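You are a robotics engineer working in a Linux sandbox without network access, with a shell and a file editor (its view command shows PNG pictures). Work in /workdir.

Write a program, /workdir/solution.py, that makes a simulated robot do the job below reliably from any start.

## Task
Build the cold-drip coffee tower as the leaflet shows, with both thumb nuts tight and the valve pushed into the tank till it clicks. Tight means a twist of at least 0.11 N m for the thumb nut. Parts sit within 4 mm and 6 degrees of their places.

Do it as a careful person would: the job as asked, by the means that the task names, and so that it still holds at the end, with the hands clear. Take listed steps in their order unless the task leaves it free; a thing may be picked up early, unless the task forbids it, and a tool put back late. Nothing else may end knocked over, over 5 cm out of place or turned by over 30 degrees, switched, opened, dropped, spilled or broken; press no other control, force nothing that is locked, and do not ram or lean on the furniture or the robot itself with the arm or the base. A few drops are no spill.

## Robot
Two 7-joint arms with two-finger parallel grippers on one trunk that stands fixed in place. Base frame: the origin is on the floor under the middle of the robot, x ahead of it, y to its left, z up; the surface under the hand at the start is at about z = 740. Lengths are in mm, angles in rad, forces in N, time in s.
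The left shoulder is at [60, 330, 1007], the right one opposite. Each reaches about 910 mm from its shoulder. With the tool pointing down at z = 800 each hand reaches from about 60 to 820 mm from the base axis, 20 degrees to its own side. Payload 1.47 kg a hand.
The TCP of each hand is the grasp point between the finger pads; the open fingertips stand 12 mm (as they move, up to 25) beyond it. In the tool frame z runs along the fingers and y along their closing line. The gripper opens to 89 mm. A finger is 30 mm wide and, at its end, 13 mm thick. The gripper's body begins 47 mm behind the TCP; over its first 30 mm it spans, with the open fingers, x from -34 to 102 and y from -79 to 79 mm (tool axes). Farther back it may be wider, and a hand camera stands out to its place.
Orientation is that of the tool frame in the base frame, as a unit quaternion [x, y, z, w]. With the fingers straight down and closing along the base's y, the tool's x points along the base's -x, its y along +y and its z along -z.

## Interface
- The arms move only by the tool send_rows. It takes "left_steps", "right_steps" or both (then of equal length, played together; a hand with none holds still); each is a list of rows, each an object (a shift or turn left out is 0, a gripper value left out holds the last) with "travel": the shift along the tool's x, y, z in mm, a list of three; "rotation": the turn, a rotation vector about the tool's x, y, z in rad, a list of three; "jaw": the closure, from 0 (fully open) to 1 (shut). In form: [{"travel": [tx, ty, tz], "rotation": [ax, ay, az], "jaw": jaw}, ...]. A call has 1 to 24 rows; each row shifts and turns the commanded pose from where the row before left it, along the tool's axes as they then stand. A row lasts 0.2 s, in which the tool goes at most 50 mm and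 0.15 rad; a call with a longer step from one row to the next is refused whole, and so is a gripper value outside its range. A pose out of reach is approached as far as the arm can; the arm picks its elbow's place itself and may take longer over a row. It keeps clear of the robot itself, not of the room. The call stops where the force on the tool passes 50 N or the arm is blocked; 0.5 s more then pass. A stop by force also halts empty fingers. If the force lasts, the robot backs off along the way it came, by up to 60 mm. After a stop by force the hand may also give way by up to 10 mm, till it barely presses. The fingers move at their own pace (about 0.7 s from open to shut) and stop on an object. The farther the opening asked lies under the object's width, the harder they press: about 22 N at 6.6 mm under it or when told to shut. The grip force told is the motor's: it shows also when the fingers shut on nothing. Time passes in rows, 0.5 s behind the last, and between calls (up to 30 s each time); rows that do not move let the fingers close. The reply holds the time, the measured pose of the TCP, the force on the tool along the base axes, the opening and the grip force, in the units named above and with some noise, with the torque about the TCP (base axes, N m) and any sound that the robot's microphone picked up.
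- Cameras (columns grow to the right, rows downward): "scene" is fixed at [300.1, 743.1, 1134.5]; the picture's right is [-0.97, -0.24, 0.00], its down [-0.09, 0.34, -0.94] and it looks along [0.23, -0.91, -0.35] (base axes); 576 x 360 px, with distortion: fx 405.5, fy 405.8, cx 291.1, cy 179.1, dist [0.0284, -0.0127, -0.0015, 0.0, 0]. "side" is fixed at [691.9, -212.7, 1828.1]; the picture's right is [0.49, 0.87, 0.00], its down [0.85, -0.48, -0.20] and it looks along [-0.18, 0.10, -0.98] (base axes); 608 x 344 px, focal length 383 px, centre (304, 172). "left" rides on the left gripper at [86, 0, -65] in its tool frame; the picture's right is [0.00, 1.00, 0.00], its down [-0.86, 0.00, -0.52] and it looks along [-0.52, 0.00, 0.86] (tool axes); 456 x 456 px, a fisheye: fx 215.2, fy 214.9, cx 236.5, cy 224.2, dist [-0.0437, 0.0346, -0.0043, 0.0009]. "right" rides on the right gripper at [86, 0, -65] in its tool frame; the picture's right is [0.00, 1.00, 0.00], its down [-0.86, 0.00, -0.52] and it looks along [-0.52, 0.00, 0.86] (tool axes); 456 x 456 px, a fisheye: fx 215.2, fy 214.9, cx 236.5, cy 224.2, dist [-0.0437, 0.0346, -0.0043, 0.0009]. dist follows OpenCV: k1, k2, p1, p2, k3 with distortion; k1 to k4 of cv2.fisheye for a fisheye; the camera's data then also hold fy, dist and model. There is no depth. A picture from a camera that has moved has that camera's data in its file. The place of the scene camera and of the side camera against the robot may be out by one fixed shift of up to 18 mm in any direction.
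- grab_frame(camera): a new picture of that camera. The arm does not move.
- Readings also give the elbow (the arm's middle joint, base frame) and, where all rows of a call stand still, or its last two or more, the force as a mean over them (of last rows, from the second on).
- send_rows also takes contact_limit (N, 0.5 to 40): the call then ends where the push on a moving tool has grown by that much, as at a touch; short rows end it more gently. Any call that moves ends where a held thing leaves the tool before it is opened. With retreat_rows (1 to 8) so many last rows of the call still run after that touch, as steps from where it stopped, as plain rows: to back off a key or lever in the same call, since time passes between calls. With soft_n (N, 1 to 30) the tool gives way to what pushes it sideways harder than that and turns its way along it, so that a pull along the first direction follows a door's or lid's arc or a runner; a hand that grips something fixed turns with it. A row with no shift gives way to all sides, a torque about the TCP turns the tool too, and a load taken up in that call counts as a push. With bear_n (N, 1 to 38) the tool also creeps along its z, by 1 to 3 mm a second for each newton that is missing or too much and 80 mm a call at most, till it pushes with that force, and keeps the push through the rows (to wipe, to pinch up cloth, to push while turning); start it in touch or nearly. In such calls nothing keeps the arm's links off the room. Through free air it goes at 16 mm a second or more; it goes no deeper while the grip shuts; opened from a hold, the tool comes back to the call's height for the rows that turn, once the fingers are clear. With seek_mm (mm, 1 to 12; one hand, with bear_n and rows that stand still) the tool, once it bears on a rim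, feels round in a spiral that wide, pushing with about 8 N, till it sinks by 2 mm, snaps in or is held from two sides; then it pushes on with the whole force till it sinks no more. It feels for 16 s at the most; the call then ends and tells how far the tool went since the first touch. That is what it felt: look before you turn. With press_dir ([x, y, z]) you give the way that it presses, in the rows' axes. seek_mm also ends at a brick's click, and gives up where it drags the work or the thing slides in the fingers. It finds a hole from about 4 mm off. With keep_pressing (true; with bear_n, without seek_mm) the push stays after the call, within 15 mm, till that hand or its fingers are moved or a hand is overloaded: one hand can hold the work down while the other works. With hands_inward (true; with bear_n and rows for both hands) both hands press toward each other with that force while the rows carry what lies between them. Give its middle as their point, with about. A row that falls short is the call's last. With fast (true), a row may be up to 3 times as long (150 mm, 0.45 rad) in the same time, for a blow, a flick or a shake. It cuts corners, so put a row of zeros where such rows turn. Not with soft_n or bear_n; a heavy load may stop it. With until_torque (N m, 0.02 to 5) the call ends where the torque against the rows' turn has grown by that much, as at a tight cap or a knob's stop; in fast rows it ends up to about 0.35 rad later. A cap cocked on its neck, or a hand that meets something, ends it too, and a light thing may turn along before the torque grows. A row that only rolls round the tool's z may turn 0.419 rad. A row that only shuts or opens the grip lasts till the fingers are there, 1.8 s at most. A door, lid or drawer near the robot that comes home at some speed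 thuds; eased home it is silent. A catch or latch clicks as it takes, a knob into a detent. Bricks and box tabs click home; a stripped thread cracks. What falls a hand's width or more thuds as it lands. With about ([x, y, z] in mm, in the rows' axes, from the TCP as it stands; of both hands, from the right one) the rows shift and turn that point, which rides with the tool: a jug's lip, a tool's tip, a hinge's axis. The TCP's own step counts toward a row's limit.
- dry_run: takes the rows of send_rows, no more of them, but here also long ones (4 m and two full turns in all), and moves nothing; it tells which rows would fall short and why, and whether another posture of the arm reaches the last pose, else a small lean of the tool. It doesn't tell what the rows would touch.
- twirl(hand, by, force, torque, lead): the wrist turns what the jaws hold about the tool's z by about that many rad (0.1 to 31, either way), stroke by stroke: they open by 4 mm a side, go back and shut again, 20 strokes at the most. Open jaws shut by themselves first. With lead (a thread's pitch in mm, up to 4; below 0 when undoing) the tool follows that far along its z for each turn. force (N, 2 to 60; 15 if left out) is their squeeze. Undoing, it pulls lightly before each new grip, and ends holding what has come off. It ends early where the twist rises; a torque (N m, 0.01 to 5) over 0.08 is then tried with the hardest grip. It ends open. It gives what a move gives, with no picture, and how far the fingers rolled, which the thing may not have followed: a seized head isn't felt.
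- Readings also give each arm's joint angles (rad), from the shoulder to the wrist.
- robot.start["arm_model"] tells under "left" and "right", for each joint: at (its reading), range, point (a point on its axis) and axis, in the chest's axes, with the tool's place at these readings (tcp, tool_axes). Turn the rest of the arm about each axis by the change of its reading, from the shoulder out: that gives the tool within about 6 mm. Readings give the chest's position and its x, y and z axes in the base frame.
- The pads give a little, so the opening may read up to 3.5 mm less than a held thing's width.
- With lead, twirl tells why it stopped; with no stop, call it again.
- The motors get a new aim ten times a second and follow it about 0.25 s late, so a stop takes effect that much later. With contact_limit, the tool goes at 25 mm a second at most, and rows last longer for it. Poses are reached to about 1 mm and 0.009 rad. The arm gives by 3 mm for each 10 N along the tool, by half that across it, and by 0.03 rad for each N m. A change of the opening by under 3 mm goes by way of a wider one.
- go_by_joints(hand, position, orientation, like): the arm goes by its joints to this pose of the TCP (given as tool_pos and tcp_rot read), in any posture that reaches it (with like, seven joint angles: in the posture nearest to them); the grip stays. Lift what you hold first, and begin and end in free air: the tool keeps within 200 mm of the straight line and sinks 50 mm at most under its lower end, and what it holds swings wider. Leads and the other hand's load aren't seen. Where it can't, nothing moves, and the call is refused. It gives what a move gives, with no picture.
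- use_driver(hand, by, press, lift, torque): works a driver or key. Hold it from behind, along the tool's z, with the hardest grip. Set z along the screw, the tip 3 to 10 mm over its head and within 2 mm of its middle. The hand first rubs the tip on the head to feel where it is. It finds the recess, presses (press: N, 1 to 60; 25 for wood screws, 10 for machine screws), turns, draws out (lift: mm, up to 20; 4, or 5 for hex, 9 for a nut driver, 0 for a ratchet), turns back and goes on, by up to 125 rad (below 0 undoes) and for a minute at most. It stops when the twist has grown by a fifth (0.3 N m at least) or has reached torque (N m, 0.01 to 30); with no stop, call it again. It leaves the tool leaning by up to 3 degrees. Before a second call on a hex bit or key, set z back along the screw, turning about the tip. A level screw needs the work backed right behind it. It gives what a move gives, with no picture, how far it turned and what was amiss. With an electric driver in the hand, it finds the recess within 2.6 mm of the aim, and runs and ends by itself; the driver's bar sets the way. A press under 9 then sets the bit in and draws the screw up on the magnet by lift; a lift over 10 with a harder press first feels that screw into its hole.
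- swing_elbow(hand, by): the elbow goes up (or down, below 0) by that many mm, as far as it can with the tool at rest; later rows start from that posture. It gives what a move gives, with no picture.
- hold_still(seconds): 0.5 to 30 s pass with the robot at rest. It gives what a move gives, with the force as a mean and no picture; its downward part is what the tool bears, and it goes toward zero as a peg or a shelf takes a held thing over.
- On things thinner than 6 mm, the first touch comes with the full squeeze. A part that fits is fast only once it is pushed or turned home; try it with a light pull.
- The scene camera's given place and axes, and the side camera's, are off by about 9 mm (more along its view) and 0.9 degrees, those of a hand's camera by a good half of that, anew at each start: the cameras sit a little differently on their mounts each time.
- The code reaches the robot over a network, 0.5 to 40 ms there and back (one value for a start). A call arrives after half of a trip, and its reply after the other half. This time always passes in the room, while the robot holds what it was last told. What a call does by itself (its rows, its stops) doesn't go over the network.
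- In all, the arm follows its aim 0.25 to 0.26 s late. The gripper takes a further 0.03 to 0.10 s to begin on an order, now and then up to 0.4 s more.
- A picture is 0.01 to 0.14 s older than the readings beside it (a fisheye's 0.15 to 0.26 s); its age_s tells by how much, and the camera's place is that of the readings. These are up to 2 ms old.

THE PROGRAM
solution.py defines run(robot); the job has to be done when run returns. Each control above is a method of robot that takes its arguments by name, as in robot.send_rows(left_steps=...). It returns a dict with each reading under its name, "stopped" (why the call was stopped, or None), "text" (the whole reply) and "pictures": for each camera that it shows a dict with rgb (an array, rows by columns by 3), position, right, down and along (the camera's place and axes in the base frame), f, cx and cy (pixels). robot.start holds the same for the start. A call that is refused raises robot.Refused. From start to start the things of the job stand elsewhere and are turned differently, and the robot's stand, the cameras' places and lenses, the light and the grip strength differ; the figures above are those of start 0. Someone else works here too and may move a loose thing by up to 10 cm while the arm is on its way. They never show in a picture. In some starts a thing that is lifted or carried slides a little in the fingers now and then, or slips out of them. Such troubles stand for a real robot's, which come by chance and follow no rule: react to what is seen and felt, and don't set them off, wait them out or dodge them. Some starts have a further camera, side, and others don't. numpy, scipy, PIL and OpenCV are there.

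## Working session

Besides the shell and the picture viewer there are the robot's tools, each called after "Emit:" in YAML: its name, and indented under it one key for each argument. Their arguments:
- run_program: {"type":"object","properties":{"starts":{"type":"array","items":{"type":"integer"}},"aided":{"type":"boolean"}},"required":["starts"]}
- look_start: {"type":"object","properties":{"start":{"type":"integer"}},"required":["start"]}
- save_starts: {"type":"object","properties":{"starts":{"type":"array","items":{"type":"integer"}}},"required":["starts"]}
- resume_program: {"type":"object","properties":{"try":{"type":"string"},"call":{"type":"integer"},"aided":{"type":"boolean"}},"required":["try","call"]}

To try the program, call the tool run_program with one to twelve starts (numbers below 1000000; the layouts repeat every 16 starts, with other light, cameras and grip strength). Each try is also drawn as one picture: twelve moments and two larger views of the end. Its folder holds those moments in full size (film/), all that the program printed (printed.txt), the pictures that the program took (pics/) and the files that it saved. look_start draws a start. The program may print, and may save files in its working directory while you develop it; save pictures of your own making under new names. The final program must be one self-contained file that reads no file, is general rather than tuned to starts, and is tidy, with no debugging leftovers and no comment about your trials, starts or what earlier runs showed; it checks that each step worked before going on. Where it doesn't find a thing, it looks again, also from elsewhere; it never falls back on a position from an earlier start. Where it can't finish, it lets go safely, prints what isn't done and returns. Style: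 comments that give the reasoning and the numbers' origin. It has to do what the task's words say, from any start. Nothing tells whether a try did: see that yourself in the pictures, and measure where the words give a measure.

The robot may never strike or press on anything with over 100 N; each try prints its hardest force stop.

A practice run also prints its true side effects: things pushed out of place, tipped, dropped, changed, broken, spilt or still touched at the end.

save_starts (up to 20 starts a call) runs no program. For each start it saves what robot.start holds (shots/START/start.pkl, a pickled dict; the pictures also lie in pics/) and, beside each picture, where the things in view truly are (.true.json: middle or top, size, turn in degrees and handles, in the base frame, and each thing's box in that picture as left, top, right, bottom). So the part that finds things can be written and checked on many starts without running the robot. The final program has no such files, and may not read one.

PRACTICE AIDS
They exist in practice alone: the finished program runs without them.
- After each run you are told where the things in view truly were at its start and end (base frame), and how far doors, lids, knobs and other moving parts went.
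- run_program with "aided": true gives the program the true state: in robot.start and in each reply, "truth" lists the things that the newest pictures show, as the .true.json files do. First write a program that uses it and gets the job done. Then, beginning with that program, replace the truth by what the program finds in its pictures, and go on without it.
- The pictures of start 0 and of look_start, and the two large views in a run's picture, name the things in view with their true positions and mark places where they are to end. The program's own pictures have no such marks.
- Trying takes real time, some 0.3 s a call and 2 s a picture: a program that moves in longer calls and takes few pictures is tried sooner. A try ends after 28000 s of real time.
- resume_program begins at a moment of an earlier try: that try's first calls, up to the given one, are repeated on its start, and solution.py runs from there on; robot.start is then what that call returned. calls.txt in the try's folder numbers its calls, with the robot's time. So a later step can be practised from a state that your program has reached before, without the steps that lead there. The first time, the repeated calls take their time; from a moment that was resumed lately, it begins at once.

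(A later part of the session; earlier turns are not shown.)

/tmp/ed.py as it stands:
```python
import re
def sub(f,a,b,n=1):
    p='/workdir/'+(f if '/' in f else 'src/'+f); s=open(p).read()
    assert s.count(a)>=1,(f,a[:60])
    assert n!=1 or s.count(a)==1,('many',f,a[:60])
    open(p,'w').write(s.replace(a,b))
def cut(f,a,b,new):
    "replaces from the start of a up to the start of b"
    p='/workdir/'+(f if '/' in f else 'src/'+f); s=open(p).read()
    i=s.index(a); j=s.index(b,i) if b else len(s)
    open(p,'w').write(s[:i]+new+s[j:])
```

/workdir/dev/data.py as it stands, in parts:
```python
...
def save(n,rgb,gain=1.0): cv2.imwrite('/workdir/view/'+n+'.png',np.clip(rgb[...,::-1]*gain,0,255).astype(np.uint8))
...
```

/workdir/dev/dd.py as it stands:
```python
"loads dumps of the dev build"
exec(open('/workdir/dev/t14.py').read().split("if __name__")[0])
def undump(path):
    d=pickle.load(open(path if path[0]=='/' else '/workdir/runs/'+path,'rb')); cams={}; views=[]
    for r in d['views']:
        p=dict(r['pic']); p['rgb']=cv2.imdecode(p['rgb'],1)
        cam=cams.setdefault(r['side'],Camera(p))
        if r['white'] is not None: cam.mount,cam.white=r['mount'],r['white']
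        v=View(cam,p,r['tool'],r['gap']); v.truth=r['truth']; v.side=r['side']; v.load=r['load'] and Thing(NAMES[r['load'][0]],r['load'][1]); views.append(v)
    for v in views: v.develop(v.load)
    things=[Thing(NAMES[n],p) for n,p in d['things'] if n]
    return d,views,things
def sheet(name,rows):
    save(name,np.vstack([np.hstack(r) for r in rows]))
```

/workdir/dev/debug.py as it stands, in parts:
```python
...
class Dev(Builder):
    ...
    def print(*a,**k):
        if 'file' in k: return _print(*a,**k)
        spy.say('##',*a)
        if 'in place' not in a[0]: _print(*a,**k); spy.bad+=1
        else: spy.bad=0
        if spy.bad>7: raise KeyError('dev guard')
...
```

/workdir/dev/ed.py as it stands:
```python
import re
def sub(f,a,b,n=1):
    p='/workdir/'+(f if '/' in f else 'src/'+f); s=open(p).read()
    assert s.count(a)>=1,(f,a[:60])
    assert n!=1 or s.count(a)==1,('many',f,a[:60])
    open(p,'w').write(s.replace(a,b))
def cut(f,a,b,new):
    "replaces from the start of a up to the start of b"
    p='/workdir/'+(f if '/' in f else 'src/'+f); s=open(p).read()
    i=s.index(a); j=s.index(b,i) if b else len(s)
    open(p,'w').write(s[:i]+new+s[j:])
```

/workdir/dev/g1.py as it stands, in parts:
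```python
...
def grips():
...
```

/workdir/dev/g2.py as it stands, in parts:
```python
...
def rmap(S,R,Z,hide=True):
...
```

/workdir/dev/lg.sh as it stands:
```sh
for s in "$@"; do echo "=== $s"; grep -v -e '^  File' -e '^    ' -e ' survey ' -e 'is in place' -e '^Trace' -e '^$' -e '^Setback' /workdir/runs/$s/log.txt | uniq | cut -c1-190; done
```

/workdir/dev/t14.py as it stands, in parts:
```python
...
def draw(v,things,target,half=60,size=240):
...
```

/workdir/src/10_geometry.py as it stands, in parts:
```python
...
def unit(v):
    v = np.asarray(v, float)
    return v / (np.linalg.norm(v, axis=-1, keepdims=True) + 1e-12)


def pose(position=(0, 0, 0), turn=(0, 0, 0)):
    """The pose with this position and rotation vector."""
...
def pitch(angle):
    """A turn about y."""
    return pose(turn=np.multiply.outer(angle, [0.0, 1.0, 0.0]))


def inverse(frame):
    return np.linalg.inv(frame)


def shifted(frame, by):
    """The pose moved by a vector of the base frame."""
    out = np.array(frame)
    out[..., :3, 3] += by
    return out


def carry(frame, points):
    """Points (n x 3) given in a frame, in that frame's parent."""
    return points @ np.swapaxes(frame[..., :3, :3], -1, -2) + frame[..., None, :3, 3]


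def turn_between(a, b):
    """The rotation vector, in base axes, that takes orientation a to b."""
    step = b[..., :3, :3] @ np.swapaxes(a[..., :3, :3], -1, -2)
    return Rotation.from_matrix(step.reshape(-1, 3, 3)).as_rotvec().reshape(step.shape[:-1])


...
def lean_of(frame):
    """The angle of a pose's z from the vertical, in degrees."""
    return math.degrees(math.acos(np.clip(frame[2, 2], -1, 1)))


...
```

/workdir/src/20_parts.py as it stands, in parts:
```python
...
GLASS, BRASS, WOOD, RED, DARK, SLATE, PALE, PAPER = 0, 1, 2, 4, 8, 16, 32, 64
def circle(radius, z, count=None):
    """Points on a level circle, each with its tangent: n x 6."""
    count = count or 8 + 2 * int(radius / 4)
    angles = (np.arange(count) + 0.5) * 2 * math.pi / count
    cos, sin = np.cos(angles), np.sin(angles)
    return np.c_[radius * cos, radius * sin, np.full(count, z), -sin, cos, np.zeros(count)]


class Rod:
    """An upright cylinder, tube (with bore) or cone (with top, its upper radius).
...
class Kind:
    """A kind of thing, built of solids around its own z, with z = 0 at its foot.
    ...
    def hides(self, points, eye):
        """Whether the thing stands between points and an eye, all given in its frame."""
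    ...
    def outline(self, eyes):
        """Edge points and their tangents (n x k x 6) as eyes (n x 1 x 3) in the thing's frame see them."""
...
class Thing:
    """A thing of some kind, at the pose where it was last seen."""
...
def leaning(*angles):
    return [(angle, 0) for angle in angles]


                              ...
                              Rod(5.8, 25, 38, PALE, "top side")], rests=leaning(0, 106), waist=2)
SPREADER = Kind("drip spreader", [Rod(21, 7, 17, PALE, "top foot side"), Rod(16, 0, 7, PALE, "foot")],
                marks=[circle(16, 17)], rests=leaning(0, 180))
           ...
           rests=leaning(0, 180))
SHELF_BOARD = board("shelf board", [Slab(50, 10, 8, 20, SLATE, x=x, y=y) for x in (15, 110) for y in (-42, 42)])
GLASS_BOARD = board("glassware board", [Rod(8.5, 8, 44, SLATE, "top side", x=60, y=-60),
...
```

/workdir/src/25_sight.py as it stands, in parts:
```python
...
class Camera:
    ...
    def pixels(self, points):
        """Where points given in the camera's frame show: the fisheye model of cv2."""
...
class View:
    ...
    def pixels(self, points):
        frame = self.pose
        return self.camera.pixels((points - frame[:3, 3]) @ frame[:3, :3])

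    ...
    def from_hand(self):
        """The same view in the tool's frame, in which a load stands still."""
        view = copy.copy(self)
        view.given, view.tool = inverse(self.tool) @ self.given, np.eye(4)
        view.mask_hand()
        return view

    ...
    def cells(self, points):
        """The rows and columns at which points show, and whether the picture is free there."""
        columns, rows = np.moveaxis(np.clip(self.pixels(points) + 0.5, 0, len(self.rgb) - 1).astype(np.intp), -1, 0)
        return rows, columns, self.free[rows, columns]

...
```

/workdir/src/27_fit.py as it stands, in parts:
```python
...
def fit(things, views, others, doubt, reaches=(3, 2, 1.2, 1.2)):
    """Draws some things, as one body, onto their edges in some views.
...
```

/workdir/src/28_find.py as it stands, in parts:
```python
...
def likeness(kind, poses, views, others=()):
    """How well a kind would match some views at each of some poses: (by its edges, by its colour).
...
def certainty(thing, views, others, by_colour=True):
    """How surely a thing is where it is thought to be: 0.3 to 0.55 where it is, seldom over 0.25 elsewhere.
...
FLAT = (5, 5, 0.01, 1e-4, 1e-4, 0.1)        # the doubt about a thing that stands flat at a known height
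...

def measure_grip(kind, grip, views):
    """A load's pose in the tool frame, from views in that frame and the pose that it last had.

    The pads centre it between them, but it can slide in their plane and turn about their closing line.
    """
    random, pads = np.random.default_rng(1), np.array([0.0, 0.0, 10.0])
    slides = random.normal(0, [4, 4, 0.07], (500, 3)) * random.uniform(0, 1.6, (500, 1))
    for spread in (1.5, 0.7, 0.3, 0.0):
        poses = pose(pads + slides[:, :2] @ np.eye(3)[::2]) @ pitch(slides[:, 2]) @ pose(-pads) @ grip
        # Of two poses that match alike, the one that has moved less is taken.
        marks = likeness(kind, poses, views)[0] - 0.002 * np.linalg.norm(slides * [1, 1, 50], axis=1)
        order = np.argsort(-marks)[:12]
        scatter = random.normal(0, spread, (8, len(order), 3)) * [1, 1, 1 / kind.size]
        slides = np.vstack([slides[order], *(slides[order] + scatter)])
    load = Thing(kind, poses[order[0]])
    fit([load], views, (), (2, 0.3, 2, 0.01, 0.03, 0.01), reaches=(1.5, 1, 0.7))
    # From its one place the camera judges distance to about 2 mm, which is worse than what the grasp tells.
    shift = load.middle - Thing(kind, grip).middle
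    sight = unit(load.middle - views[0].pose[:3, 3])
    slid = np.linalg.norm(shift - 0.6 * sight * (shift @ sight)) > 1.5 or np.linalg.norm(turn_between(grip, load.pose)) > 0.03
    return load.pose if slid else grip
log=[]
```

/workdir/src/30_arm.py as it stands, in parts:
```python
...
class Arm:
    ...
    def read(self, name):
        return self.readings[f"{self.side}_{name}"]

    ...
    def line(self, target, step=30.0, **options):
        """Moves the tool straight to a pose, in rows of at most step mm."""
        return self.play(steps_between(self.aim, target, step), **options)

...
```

View /workdir/view/a.png

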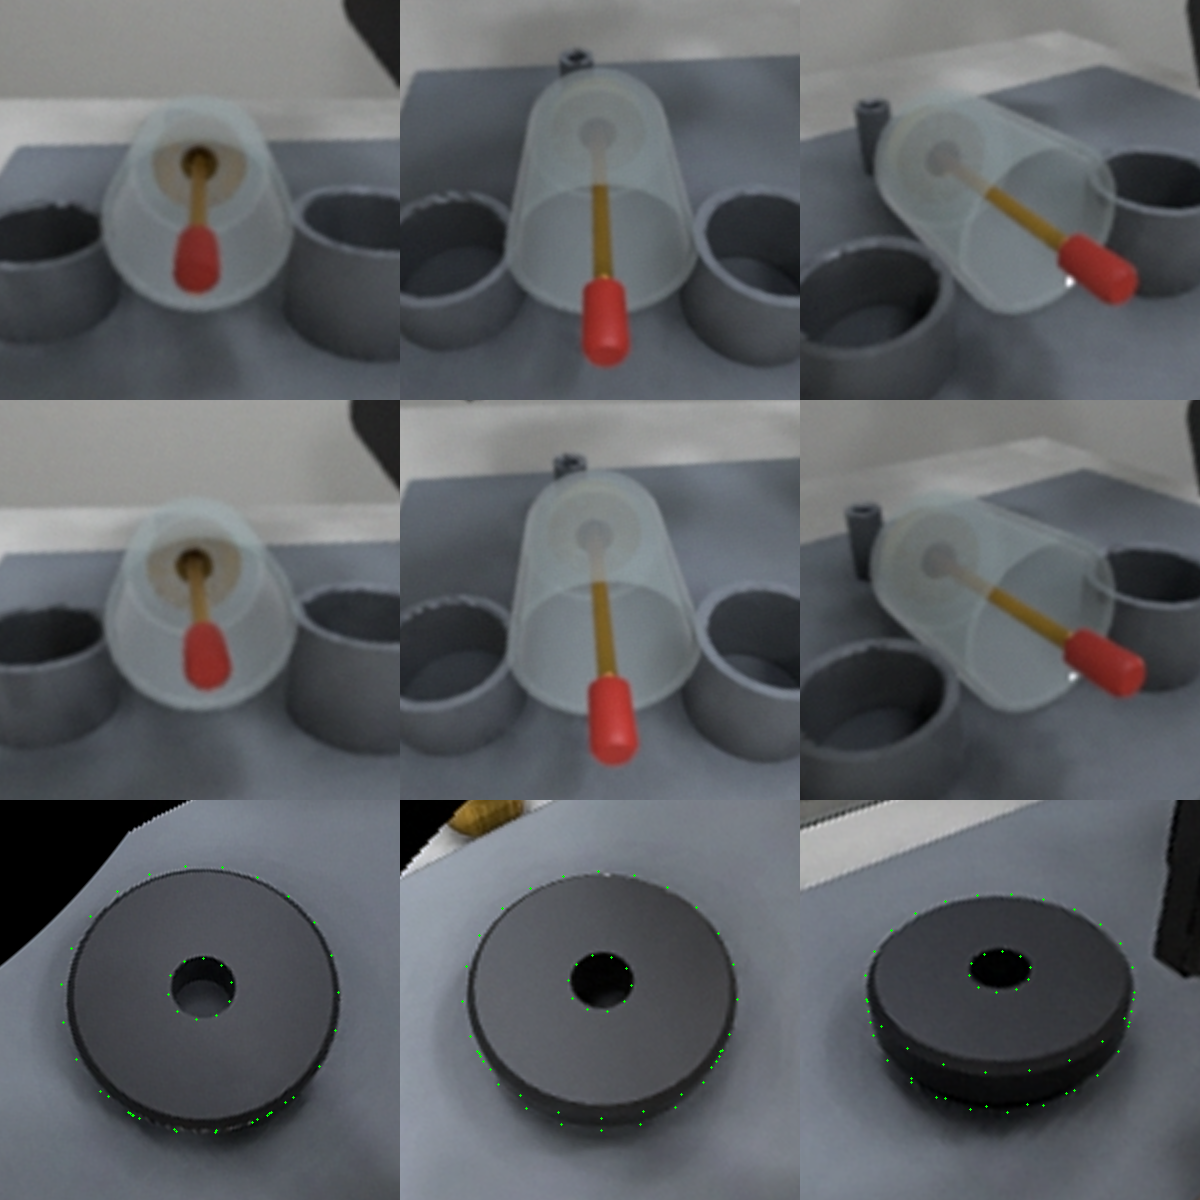

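```bash
cd /workdir; export OMP_NUM_THREADS=1 OPENBLAS_NUM_THREADS=1; python - <<'E'
exec(open('/workdir/dev/ed.py').read())
cut('20_parts.py','SPREADER = Kind(','SHELF_BOARD = ','''SPREADER = Kind("drip spreader", [Rod(21, 7, 17.3, PALE, "top foot side"), Rod(16, 0, 7, PALE, "foot")],
                marks=[circle(15, 17.3)], rests=leaning(0, 180))
NUT = Kind("thumb nut", [Rod(12.25, 0, 15.3, BRASS, "top foot side"), Rod(12.25, 15.3, 18.2, BRASS, "top", top=9.1)],
           marks=[circle(2.8, 0)], rests=leaning(0, 90))
TANK = Kind("water tank", [Rod(19.8, 15, 27.3, BRASS, "top bore side", bore=8), Rod(11, 7, 15, BRASS, top=19.8),
                           Rod(2, 0, 7, BRASS, top=4), Rod(29.3, 27.3, 97.3, GLASS, "top foot side")],
            rests=leaning(0, 51, 90), waist=3, tinge=0.3)
VALVE = Kind("drip valve", [Rod(5.7, 103, 122.7, RED, "top foot side"), Rod(2.9, 14, 103, BRASS, "side"),
                            Rod(3.7, 6, 14, DARK, "top foot side"), Rod(1, 0, 6, DARK, top=3.7)], rests=leaning(0, 89))
LID = Kind("tank lid", [Rod(29, 7, 17, DARK, "top foot side bore", bore=6.75), Rod(25, 0, 7, DARK, "foot")],
           rests=leaning(0, 180))
''')
E
cat > dev/g3.py <<'E'
exec(open('/workdir/dev/g2.py').read().split("if __name__")[0])
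S=[]
for f in sorted(glob.glob('/workdir/runs/021_*/d0[0-3]*_confirm.pkl')):
    d,views,things=undump(f); lid=[t for t in things if t.kind is LID][0]
    vs=[v for v in views if np.linalg.norm(v.pose[:3,3]-lid.middle)<230 and v.cells(carry(lid.pose,LID.skin))[2].all()]
    if vs and lean_of(lid.pose)<1:
        fit([lid],vs,things,FLAT); S.append(('t',vs,lid))
print(len(S)); R=np.arange(.25,33,.25); Z=np.arange(-4,21,.25); M=rmap(S,R,Z,False)
pk=(M==cv2.dilate(M,np.ones((7,7))))&(M>np.percentile(M,70)); print(sorted([(float(round(M[i,j],2)),float(R[j]),float(Z[i])) for i,j in zip(*np.nonzero(pk))],reverse=True)[:8])
im=cv2.resize(np.clip((M-M.min())/(M.max()-M.min())*255,0,255).astype(np.uint8)[::-1],None,fx=4,fy=4); save('a',np.dstack([im]*3))
E
python dev/g3.py
```

```text
Traceback (most recent call last):
  File "/workdir/dev/g3.py", line 1, in <module>
    exec(open('/workdir/dev/g2.py').read().split("if __name__")[0])
    ~~~~^^^^^^^^^^^^^^^^^^^^^^^^^^^^^^^^^^^^^^^^^^^^^^^^^^^^^^^^^^^
  File "<string>", line 1
    exec(open('/workdir/dev/g1.py').read().split("
                                                 ^
SyntaxError: unterminated string literal (detected at line 1)
```

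View /workdir/view/a.png

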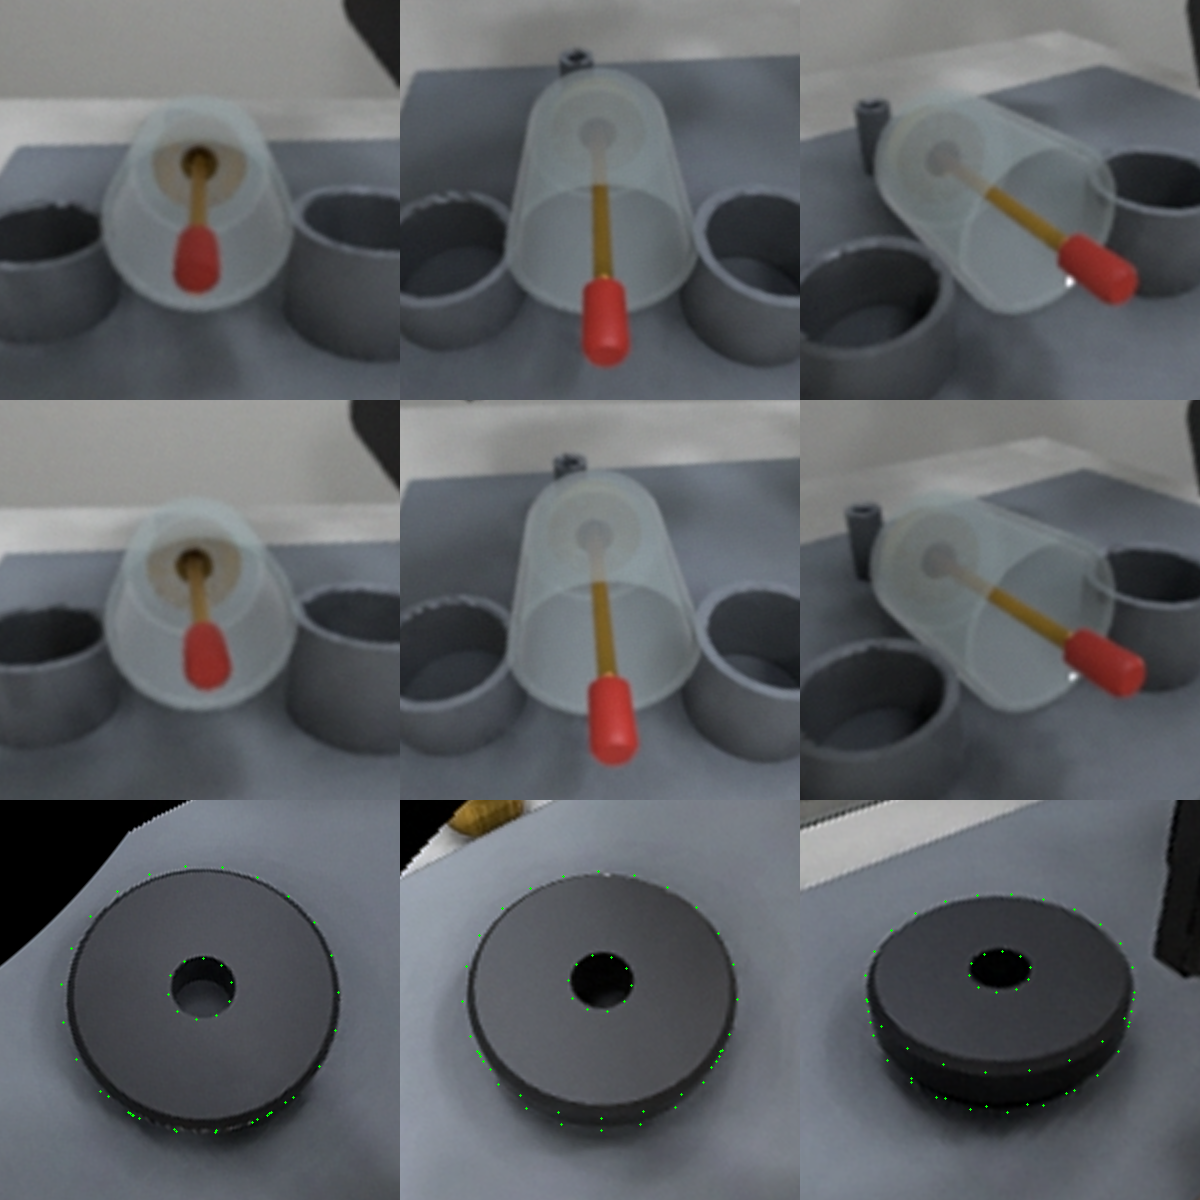

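```bash
cd /workdir; export OMP_NUM_THREADS=1 OPENBLAS_NUM_THREADS=1; sed -i '1s/.*/exec(open("\/workdir\/dev\/g2.py").read().rsplit("if __name__",1)[0])/' dev/g3.py; python dev/g3.py
```

```text
6
[(0.62, 6.75, 17.5), (0.58, 29.0, 15.5), (0.54, 27.25, 17.5), (0.45, 0.25, 20.75), (0.4, 2.0, 14.25), (0.4, 0.25, 13.75), (0.39, 1.75, 20.25), (0.38, 28.75, 6.75)]
```

```bash
cd /workdir; export OMP_NUM_THREADS=1 OPENBLAS_NUM_THREADS=1; python - <<'E'
exec(open('/workdir/dev/ed.py').read())
cut('20_parts.py','LID = Kind(','SHELF_BOARD = ','''LID = Kind("tank lid", [Rod(29, 7, 17.2, DARK, "foot side bore", bore=6.75), Rod(25, 0, 7, DARK, "foot")],
           marks=[circle(29, 15.5), circle(27.3, 17.2)], rests=leaning(0, 180))
''')
E
cat > dev/g4.py <<'E'
exec(open("/workdir/dev/g1.py").read().rsplit("if __name__",1)[0])
def free_fit(kind,grip,views):
    random, pads = np.random.default_rng(1), np.array([0.0, 0.0, 10.0])
    slides = random.normal(0, [4, 4, 0.07], (500, 3)) * random.uniform(0, 1.6, (500, 1))
    for spread in (1.5, 0.7, 0.3, 0.0):
        poses = pose(pads + slides[:, :2] @ np.eye(3)[::2]) @ pitch(slides[:, 2]) @ pose(-pads) @ grip
        marks = likeness(kind, poses, views)[0] - 0.002 * np.linalg.norm(slides * [1, 1, 50], axis=1)
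        order = np.argsort(-marks)[:12]
        scatter = random.normal(0, spread, (8, len(order), 3)) * [1, 1, 1 / kind.size]
        slides = np.vstack([slides[order], *(slides[order] + scatter)])
    load = Thing(kind, poses[order[0]])
    fit([load], views, (), (2, 0.3, 2, 0.01, 0.03, 0.01), reaches=(1.5, 1, 0.7)); return load
def near(kind,grip,views):
    load=Thing(kind,grip); fit([load],views,(),(.3,.3,.3,.004,.004,.004),reaches=(1,.7)); return load
C=lambda th,views:certainty(th,views,(),False)
rng=np.random.default_rng(0)
for f,k,e,a in sorted(grips(),key=lambda x:x[1].name):
    if np.linalg.norm(e)>1.5 or abs(a)>2: continue
    d,views,things=undump(f); g=views[0].load.pose; vs=[v.from_hand() for v in views]; m=Thing(k,g).middle
    n=near(k,g,vs); b=free_fit(k,g,vs)
    cs=[C(near(k,shifted(g,5*np.array([np.cos(t),0,np.sin(t)])),vs),vs) for t in np.arange(12)*np.pi/6]
    print('%-10s'%k.name[-8:],f[14:33],len(vs),'e',e,'near %.2f free %.2f'%(C(n,vs),C(b,vs)),(b.middle-m)[::2].round(1),'%.1f'%np.degrees(turn_between(g,b.pose)[1]),'| slid max %.2f med %.2f'%(max(cs),np.median(cs)))
E
python dev/g4.py
```

```text
ck shelf   021_start16/d023_gr 3 e [-0.13  0.52  0.01] near 0.45 free 0.47 [ 0.3 -0.9] -0.5 | slid max 0.33 med 0.20
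ck shelf   021_start19/d026_gr 3 e [ 1.22 -0.23  0.3 ] near 0.47 free 0.50 [-0.3 -0.3] 0.2 | slid max 0.34 med 0.20
ck shelf   021_start23/d044_gr 3 e [-0.46 -0.41 -0.09] near 0.30 free 0.53 [-1.4 -0.4] -0.6 | slid max 0.33 med 0.23
ck shelf   021_start26/d027_gr 3 e [-1.01 -0.1  -0.2 ] near 0.45 free 0.46 [ 0.1 -0.2] -0.1 | slid max 0.30 med 0.17
carafe     020_start16/d003_gr 3 e [-0.18 -0.47  0.5 ] near 0.35 free 0.43 [-0.6  1.2] -0.4 | slid max 0.30 med 0.16
carafe     020_start25/d003_gr 3 e [0.07 0.16 0.3 ] near 0.40 free 0.40 [-0.1  0.2] -0.3 | slid max 0.31 med 0.18
carafe     021_start16/d003_gr 3 e [ 0.08  0.36 -0.1 ] near 0.30 free 0.44 [-0.7  1.7] -0.4 | slid max 0.31 med 0.18
carafe     021_start18/d003_gr 3 e [-1.05  0.28 -0.1 ] near 0.40 free 0.41 [ 1.2 -0.1] 0.3 | slid max 0.29 med 0.16
carafe     021_start19/d003_gr 3 e [-0.89 -0.57  0.35] near 0.40 free 0.41 [-0.6  0.3] -0.5 | slid max 0.31 med 0.19
carafe     021_start23/d016_gr 3 e [0.32 0.43 0.29] near 0.38 free 0.38 [-1.   0.2] -0.4 | slid max 0.31 med 0.23
carafe     021_start25/d003_gr 3 e [0.27 0.46 0.  ] near 0.39 free 0.40 [0.3 0. ] 0.0 | slid max 0.29 med 0.18
carafe     021_start26/d003_gr 3 e [-0.61 -0.51 -0.4 ] near 0.42 free 0.47 [ 1.5 -1.5] -0.1 | slid max 0.31 med 0.23
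spreader   021_start16/d019_gr 3 e [-0.06 -0.64  0.45] near 0.46 free 0.48 [ 0.1 -0.4] 0.1 | slid max 0.29 med 0.16
spreader   021_start19/d022_gr 3 e [-0.24  0.01 -0.24] near 0.43 free 0.45 [-0.6  0.3] -2.1 | slid max 0.28 med 0.16
spreader   021_start23/d040_gr 3 e [ 0.83 -0.12 -0.55] near 0.32 free 0.43 [ 0.1 -1.1] 0.4 | slid max 0.37 med 0.19
spreader   021_start26/d019_gr 3 e [ 0.54 -0.48 -0.45] near 0.16 free 0.39 [-0.5 -1.4] -0.5 | slid max 0.32 med 0.13
spreader   021_start26/d021_gr 1 e [ 0.23  0.17 -1.05] near 0.24 free 0.39 [-0.3 -1.2] -0.5 | slid max 0.27 med 0.14
spreader   021_start26/d023_gr 3 e [ 1.02 -0.02  0.05] near 0.13 free 0.39 [-1.3 -1.3] -1.2 | slid max 0.34 med 0.15
ip valve   021_start23/d064_gr 3 e [-0.71 -0.43  0.39] near 0.44 free 0.42 [-1.2 -0.8] -1.6 | slid max 0.40 med 0.38
ip valve   021_start23/d069_gr 3 e [0.41 0.01 0.03] near 0.39 free 0.47 [-1.6 -1.3] -3.7 | slid max 0.41 med 0.37
ip valve   021_start26/d049_gr 3 e [-1.   -0.07 -0.25] near 0.51 free 0.54 [-0.3 -0.8] 0.2 | slid max 0.49 med 0.41
ter disc   020_start25/d015_gr 3 e [1.   0.05 0.19] near 0.29 free 0.35 [ 1.7 -0.7] 1.2 | slid max 0.27 med 0.13
ter disc   021_start19/d017_gr 3 e [-0.71 -0.31 -0.3 ] near 0.33 free 0.34 [ 1.  -1.8] -4.6 | slid max 0.29 med 0.19
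ter disc   021_start23/d036_gr 3 e [ 0.61  0.01 -0.4 ] near 0.39 free 0.37 [ 1.3 -2.6] -0.0 | slid max 0.36 med 0.22
ter disc   021_start25/d015_gr 3 e [ 0.67 -0.47  0.11] near 0.35 free 0.33 [-1.  0.] -4.1 | slid max 0.27 med 0.20
ter disc   021_start26/d015_gr 3 e [-0.09 -0.79  0.09] near 0.26 free 0.26 [-0.1 -1.2] -1.2 | slid max 0.28 med 0.15
 chamber   020_start25/d011_gr 3 e [ 0.11  0.49 -0.2 ] near 0.39 free 0.40 [0. 0.] -0.4 | slid max 0.33 med 0.24
 chamber   021_start16/d011_gr 3 e [ 0.3  -0.46  0.4 ] near 0.36 free 0.37 [-0.   0.2] -0.1 | slid max 0.31 med 0.20
 chamber   021_start23/d026_gr 3 e [ 0.02 -0.35 -0.3 ] near 0.42 free 0.45 [ 0.8 -1.7] -0.2 | slid max 0.34 med 0.22
 chamber   021_start25/d011_gr 3 e [0.13 0.37 0.1 ] near 0.38 free 0.39 [ 1.1 -1.4] 1.0 | slid max 0.33 med 0.22
ak shelf   020_start16/d007_gr 3 e [-0.69 -0.38 -0.08] near 0.52 free 0.55 [-0.5  0. ] -0.1 | slid max 0.34 med 0.22
ak shelf   020_start25/d007_gr 3 e [-0.12 -0.27  0.25] near 0.53 free 0.54 [ 0.1 -0.2] -0.4 | slid max 0.33 med 0.21
ak shelf   021_start16/d007_gr 3 e [-0.38 -0.46 -0.2 ] near 0.51 free 0.51 [0.  0.4] -0.3 | slid max 0.31 med 0.21
ak shelf   021_start19/d007_gr 3 e [0.8  0.04 0.2 ] near 0.48 free 0.50 [-0.1 -0.2] -0.6 | slid max 0.28 med 0.21
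ak shelf   021_start23/d020_gr 1 e [-1.38 -0.1   0.5 ] near 0.36 free 0.50 [ 1.4 -0.6] 0.2 | slid max 0.30 med 0.16
ak shelf   021_start23/d022_gr 3 e [ 0.9  -0.09  0.12] near 0.37 free 0.57 [-0.7 -0.8] -0.3 | slid max 0.30 med 0.24
ak shelf   021_start25/d007_gr 3 e [ 1.21 -0.09  0.08] near 0.45 free 0.52 [-0.6 -0.7] -0.5 | slid max 0.35 med 0.21
humb nut   021_start16/d031_gr 3 e [-0.56  0.06 -0.58] near 0.41 free 0.62 [-1.6  2.8] 0.6 | slid max 0.61 med 0.21
humb nut   021_start16/d044_gr 3 e [-0.59 -0.69 -0.34] near 0.41 free 0.40 [-0.7  0.8] -0.5 | slid max 0.27 med 0.05
humb nut   021_start19/d030_gr 3 e [ 0.51 -0.23  0.  ] near 0.38 free 0.37 [-0.6  0.4] -1.4 | slid max 0.28 med 0.09
humb nut   021_start19/d036_gr 3 e [ 1.05 -0.15  0.27] near 0.38 free 0.64 [-2.6  0.8] -3.5 | slid max 0.56 med 0.00
humb nut   021_start23/d048_gr 3 e [ 0.34 -0.34  0.41] near 0.30 free 0.34 [-0.3 -0.6] -0.5 | slid max 0.32 med 0.11
humb nut   021_start23/d053_gr 1 e [-0.24 -0.15  0.11] near 0.31 free 0.41 [-1.3  0.5] -0.4 | slid max 0.27 med 0.07
humb nut   021_start23/d055_gr 3 e [-0.7   0.12 -0.1 ] near 0.33 free 0.39 [ 0.1 -0.7] 0.2 | slid max 0.29 med 0.07
humb nut   021_start26/d031_gr 3 e [ 0.05  0.15 -0.13] near 0.31 free 0.38 [-1.4  0.5] -1.6 | slid max 0.30 med 0.08
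humb nut   021_start26/d036_gr 3 e [-0.75  0.24 -1.11] near 0.21 free 0.36 [-0.1  1.5] -0.7 | slid max 0.30 med 0.04
ter tank   021_start23/d060_gr 3 e [ 0.1  -0.2   0.05] near 0.44 free 0.46 [ 0.1 -0.6] 0.1 | slid max 0.34 med 0.23
ter tank   021_start26/d041_gr 3 e [-0.43 -0.43 -0.35] near 0.37 free 0.41 [ 1.2 -2.1] 0.3 | slid max 0.33 med 0.19
ter tank   021_start26/d045_gr 3 e [-0.66  0.38 -0.45] near 0.36 free 0.40 [ 0.5 -1.5] 0.4 | slid max 0.30 med 0.19
```

```bash
cd /workdir; export OMP_NUM_THREADS=1 OPENBLAS_NUM_THREADS=1; python - <<'E'
exec(open('/workdir/dev/ed.py').read())
cut('28_find.py','def measure_grip(','log=[]','''def measure_grip(kind, grip, views):
    """A load's pose in the tool frame, from views in that frame and the pose that it last had.

    The pads centre it between them, but it can slide in their plane and turn about their closing line.
    """
    random, pads = np.random.default_rng(1), np.array([0.0, 0.0, 10.0])
    slides = random.normal(0, [5, 5, 0.1], (900, 3)) * np.c_[np.ones((900, 2)), np.arange(900) % 3 == 0]
    for spread in (1.5, 0.7, 0.3, 0.0):
        poses = pose(pads + slides[:, :2] @ np.eye(3)[::2]) @ pitch(slides[:, 2]) @ pose(-pads) @ grip
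        # Of two poses that match alike, the one that has moved less is taken; flat pads resist a turn.
        marks = likeness(kind, poses, views)[0] - 0.003 * np.linalg.norm(slides * [1, 1, 200], axis=1)
        order = np.argsort(-marks)[:12]
        scatter = random.normal(0, spread, (8, len(order), 3)) * [1, 1, 0.5 / kind.size]
        slides = np.vstack([slides[order], *(slides[order] + scatter)])
    load = Thing(kind, poses[order[0]])
    fit([load], views, (), (1, 0.3, 1, 0.005, 0.005, 0.005), reaches=(1.5, 1, 0.7))
    # From its one place the camera is sure of a direction to 2 mm and of a distance to 4; the grasp tells more.
    shifts = carry(load.pose, kind.skin) - carry(grip, kind.skin)
    sight = unit(load.middle - views[0].pose[:3, 3])
    return load.pose if np.mean(np.sum(shifts ** 2, 1) - 0.75 * (shifts @ sight) ** 2) > 2.1 ** 2 else grip
''')
E
cat > dev/g5.py <<'E'
exec(open("/workdir/dev/g1.py").read().rsplit("if __name__",1)[0])
rng=np.random.default_rng(0); R={}; seen={}
for f,k,e,a in sorted(grips(),key=lambda x:x[1].name):
    if np.linalg.norm(e)>1.5 or abs(a)>2 or (len(sys.argv)>1 and not any(n in k.name for n in sys.argv[1:])): continue
    seen[k]=seen.get(k,0)+1
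    d,views,things=undump(f); g=views[0].load.pose; vs=[v.from_hand() for v in views]; r=R.setdefault(k.name,[[],[]])
    r[0].append(measure_grip(k,g,vs) is not g)
    for t in rng.uniform(0,6.28)+np.arange(5)*1.257:
        p=shifted(g,rng.uniform(5,8)*np.array([np.cos(t),0,np.sin(t)])); m=measure_grip(k,p,vs)
        r[1].append((m is p,*((m-g)[:3,3]+e)[::2],np.degrees(turn_between(g,m)[1])))
for n,(a,b) in R.items():
    b=np.array(b,float); print('%-16s false %d/%d missed %d/%d'%(n,sum(a),len(a),b[:,0].sum(),len(b)),'rms',np.sqrt((b[:,1:]**2).mean(0)),'max',abs(b[:,1:]).max(0))
E
time python dev/g5.py
```

```text
black shelf      false 0/4 missed 0/20 rms [1.05 0.57 0.27] max [1.79 0.87 0.52]
carafe           false 0/8 missed 0/40 rms [1.06 1.18 0.35] max [2.41 2.02 0.95]
drip spreader    false 0/6 missed 0/30 rms [0.84 1.36 0.85] max [1.76 2.76 1.73]
drip valve       false 0/3 missed 4/15 rms [4.27 2.9  1.62] max [7.6 6.5 2.9]
filter disc      false 0/5 missed 1/25 rms [2.35 2.12 0.75] max [5.32 3.64 1.96]
grounds chamber  false 0/4 missed 0/20 rms [0.73 1.06 0.69] max [1.74 1.72 0.96]
oak shelf        false 0/7 missed 0/35 rms [0.56 0.32 0.39] max [1.21 0.71 0.77]
thumb nut        false 1/9 missed 2/45 rms [2.06 1.63 1.09] max [5.16 3.99 2.73]
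water tank       false 0/3 missed 0/15 rms [0.56 1.53 0.46] max [1.01 2.37 0.77]
real	1m7.914s
user	1m7.124s
sys	0m0.743s
```

```bash
cd /workdir; bash dev/lg.sh 021_start16 | grep -A42 -m1 "== thumb nut" | grep -v adopt | cut -c1-220; bash dev/lg.sh 021_start23 | head -24| grep -v adopt; bash dev/lg.sh 021_start23 021_start26 | grep -e "##" | cut -c1-120 | head -20
```

```text
318 589 == thumb nut
327 607   confirm True 3 [(0.31, 0), (0.29, 89), (0.4, 4), (0.38, 5), (0.29, 112), (0.37, 179), (0.37, 180)] err [ 1.  -0.3  1.5] tilt 4/0
336 623   confirm True 3 [(0.29, 0), (0.3, 4), (0.31, 3), (0.36, 38), (0.36, 179), (0.41, 178)] err [ 0.  -0.4 -2.2] tilt 178/0
336 623 ## Looking for the thumb nut again.
355 680   found again thumb nut [491. 249. 757.] err [-0.   0.2  0. ] tilt 0/0
355 680 ## Setback: no arm could take the thumb nut from where it seemed to lie to its place.
357 682 == thumb nut
367 712   confirm True 3 [(0.29, 0), (0.34, 91)] err [1.5 0.4 0.7] tilt 91/90
376 749   confirm True 3 [(0.16, 0), (0.48, 90)] err [0.5 1.3 0.5] tilt 90/90
376 749   grasp left slant -45 roll 0 hold [-17.6   0.   23.1] cost -8.8 [-0.5  0.6  0.2  1.8  0.6  1.1 -2.4]
381 756   held gap 23.9
391 773   grip change [-2.5  0.   3.5] [-0.   0.2  0. ] c 0.62 err [3.5 1.1 0.2] tilt 32/32 | prior err [-0.4 -0.3  1.4] tilt 32/32
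391 773   tower True 3 c 0.44 0.44 err [-0.1 -0.7  0. ] tilt 0/0 yaw 0.4 | host err [-0.1 -0.7  0. ] tilt 0/0 yaw 0.4
410 794   let go: off plan [2.8 1.3 0.3] pokes [248.4, 248.3, 248.2, 246.9, 242.1]
421 806   tower True 3 c 0.44 0.44 err [-0.3 -0.4  0. ] tilt 0/0 yaw 0.7 | host err [-0.3 -0.4  0. ] tilt 0/0 yaw 0.7
421 806   seat [0.36 0.17] err [-0.3 -0.6  0.2] tilt 2/0 z 242.2 cpu 254
421 806 == tighten
425 874     twirl fingers rolled: 14.992
427 934     twirl fingers rolled: 14.992
429 972     twirl fingers rolled: 7.941
429 972     twirl stopped: the twist at the wrist rose to the torque asked for
439 983   tower False 3 c 0.14 0.14 err [0.4 0.1 0. ] tilt 0/0 yaw 0.2 | host err [0.4 0.1 0. ] tilt 0/0 yaw 0.2
439 983   nut err [ 0.5 -0.7  1.1] tilt 0/0 z 237.1
439 983 == thumb nut
448 1007   confirm True 3 [(0.19, 0), (0.3, 26), (0.35, 33), (0.3, 155), (0.32, 174), (0.39, 170)] err [-1.9  1.  -6.6] tilt 170/0
448 1007 ## Looking for the thumb nut again.
467 1066   found again thumb nut [491. 249. 757.] err [0.2 0.2 0. ] tilt 0/0
467 1066 ## Setback: no arm could take the thumb nut from where it seemed to lie to its place.
469 1068 == thumb nut
478 1090   confirm True 3 [(0.18, 0), (0.28, 26), (0.28, 18), (0.3, 28), (0.31, 160), (0.4, 178)] err [ 0.2  0.5 -3.1] tilt 178/0
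478 1090 ## Looking for the thumb nut again.
497 1149   found again thumb nut [491. 249. 757.] err [0.1 0.1 0. ] tilt 0/0
497 1149 ## Setback: no arm could take the thumb nut from where it seemed to lie to its place.
499 1151 == thumb nut
508 1173   confirm True 3 [(0.19, 0), (0.25, 10), (0.31, 33), (0.28, 44), (0.26, 168), (0.38, 179)] err [-0.1  0.4 -3.2] tilt 179/0
508 1173 ## Looking for the thumb nut again.
527 1232   found again thumb nut [491. 249. 757.] err [-0.   0.1  0. ] tilt 0/0
527 1232 ## Setback: no arm could take the thumb nut from where it seemed to lie to its place.
529 1234 == thumb nut
538 1256   confirm True 3 [(0.2, 0), (0.37, 90)] err [0.6 0.1 1.3] tilt 90/0
549 1312   confirm True 3 [(0.48, 0)] err [-0.4  0.2  0. ] tilt 0/0
559 1335   confirm True 3 [(0.37, 0), (0.3, 91)] err [-0.6 -0.4 -0. ] tilt 0/0
559 1335   grasp right slant -0 roll 0 hold [10.   0.  26.4] cost -7.1 [ 1.   0.9 -0.2  1.2  0.1  1.1 -1. ]
=== 021_start23
79 150     astray left [-0.1   0.94  0.71  0.96 -0.56  1.4   0.23] [ 0.24  0.85  0.    0.96  0.    1.33 -0.  ] 1.4
88 162 == reach
98 207   tower True 3 c 0.47 0.47 err [-0.  -0.5 -0. ] tilt 0/0 yaw -0.5 | host err [-0.  -0.5 -0. ] tilt 0/0 yaw -0.5
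114 236   confirm True 3 [(0.35, 0)] err [-0.6 -4.7 -0. ] tilt 0/0 yaw -3.6
114 236   tower True 3 c 0.35 0.35 err [-0.6 -4.   0. ] tilt 0/0 yaw -2.9 | host err [-0.6 -4.   0. ] tilt 0/0 yaw -2.9
114 236 ## Setback: the stand is still too far off.
116 238 == reach
125 250   tower True 3 c 0.34 0.34 err [-0.4 -2.9 -0. ] tilt 0/0 yaw -2.0 | host err [-0.4 -2.9 -0. ] tilt 0/0 yaw -2.0
141 274   confirm True 3 [(0.38, 0)] err [ 0.4 -0.3  0. ] tilt 0/0 yaw -0.2
141 274   tower True 3 c 0.39 0.39 err [ 0.2 -0.4  0. ] tilt 0/0 yaw -0.1 | host err [ 0.2 -0.4  0. ] tilt 0/0 yaw -0.1
141 274 ## Setback: the stand is still too far off.
143 277 == reach
152 289   tower True 3 c 0.37 0.37 err [ 0.  -0.3  0. ] tilt 0/0 yaw -0.2 | host err [ 0.  -0.3  0. ] tilt 0/0 yaw -0.2
168 312   confirm True 3 [(0.38, 0)] err [-0.4  0.1  0. ] tilt 0/0 yaw -0.2
168 312   tower True 3 c 0.38 0.38 err [-0.4  0.1  0. ] tilt 0/0 yaw -0.2 | host err [-0.4  0.1  0. ] tilt 0/0 yaw -0.2
168 312 == carafe
177 327   confirm False 3 [] err [-4.6 99.8  0.5] tilt 0/0
177 327   stray carafe err [-4.6 99.8  0.5] tilt 0/0
177 327 ## Looking for the carafe again.
177 327   found again carafe [ 560. -354.  785.] err [-0.5  0.3  0.5] tilt 0/0
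186 348   confirm True 3 [(0.43, 0)] err [0.3 0.  0.5] tilt 0/0
114 236 ## Setback: the stand is still too far off.
141 274 ## Setback: the stand is still too far off.
177 327 ## Looking for the carafe again.
186 348 ## Looking for the water tank again.
350 651 ## Looking for the water tank again.
378 709 ## Looking for the drip valve again.
406 763 ## Looking for the drip valve again.
772 1650 ## Setback: the drip valve can't be put in its place as it is held.
887 1800 ## Setback: the valve gave no click.
905 1832 ## Looking for the drip valve again.
1085 2169 ## Looking for the drip valve again.
391 634 ## Setback: the drip spreader stops 6 mm above its place.
839 1499 ## Setback: the water tank stops 4 mm above its place.
914 1624 ## Setback: the valve gave no click.
932 1652 ## Looking for the drip valve again.
1206 2101 ## Setback: the valve gave no click.
1365 2312 ## Setback: the drip valve stops 16 mm above its place.
1395 2382 ## Setback: the fingers met something on their way in.
1409 2414 ## Setback: the fingers met something on their way in.
1423 2445 ## Setback: the fingers met something on their way in.
```

```bash
cd /workdir; export OMP_NUM_THREADS=1 OPENBLAS_NUM_THREADS=1; ls runs/021_start23/d00*; cat > dev/g3.py <<'E'
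exec(open("/workdir/dev/g1.py").read().rsplit("if __name__",1)[0])
rows=[]
d,views,things=undump('021_start16/d037_confirm.pkl'); th=things[d['i']]; print(th.middle)
r=[draw(v,[th],th.middle,25,200) for v in views]
d,views,things=undump('021_start16/d026_confirm.pkl'); th=things[d['i']]; print(th.middle)
rows.append(r+[draw(v,[th],th.middle,25,200) for v in views])
d,views,things=undump('021_start23/d004_tower.pkl'); th=things[d['i']]
def ov(v,th):
    im=np.clip(v.rgb/v.camera.white*200,0,255).astype(np.uint8); im=cv2.resize(im,(400,400))
    e=carry(inverse(th.pose),v.pose[None,:3,3]); o,sh=th.kind.outline(e[None]); ok=sh[0]&~th.kind.hides(o[0,:,:3],e)
    for q in v.pixels(carry(th.pose,o[0,ok,:3])): cv2.circle(im,tuple(int(x*400/456) for x in q),1,(0,255,0),-1)
    return im
rows.append([ov(v,th) for v in views])
sheet('a',rows)
E
python dev/g3.py
```

```text
runs/021_start23/d001_survey.pkl
runs/021_start23/d002_tower.pkl
runs/021_start23/d003_confirm.pkl
runs/021_start23/d004_tower.pkl
runs/021_start23/d005_tower.pkl
runs/021_start23/d006_confirm.pkl
runs/021_start23/d007_tower.pkl
runs/021_start23/d008_tower.pkl
runs/021_start23/d009_confirm.pkl
[491.16 249.19 757.1 ]
[490.73 248.98 757.1 ]
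```

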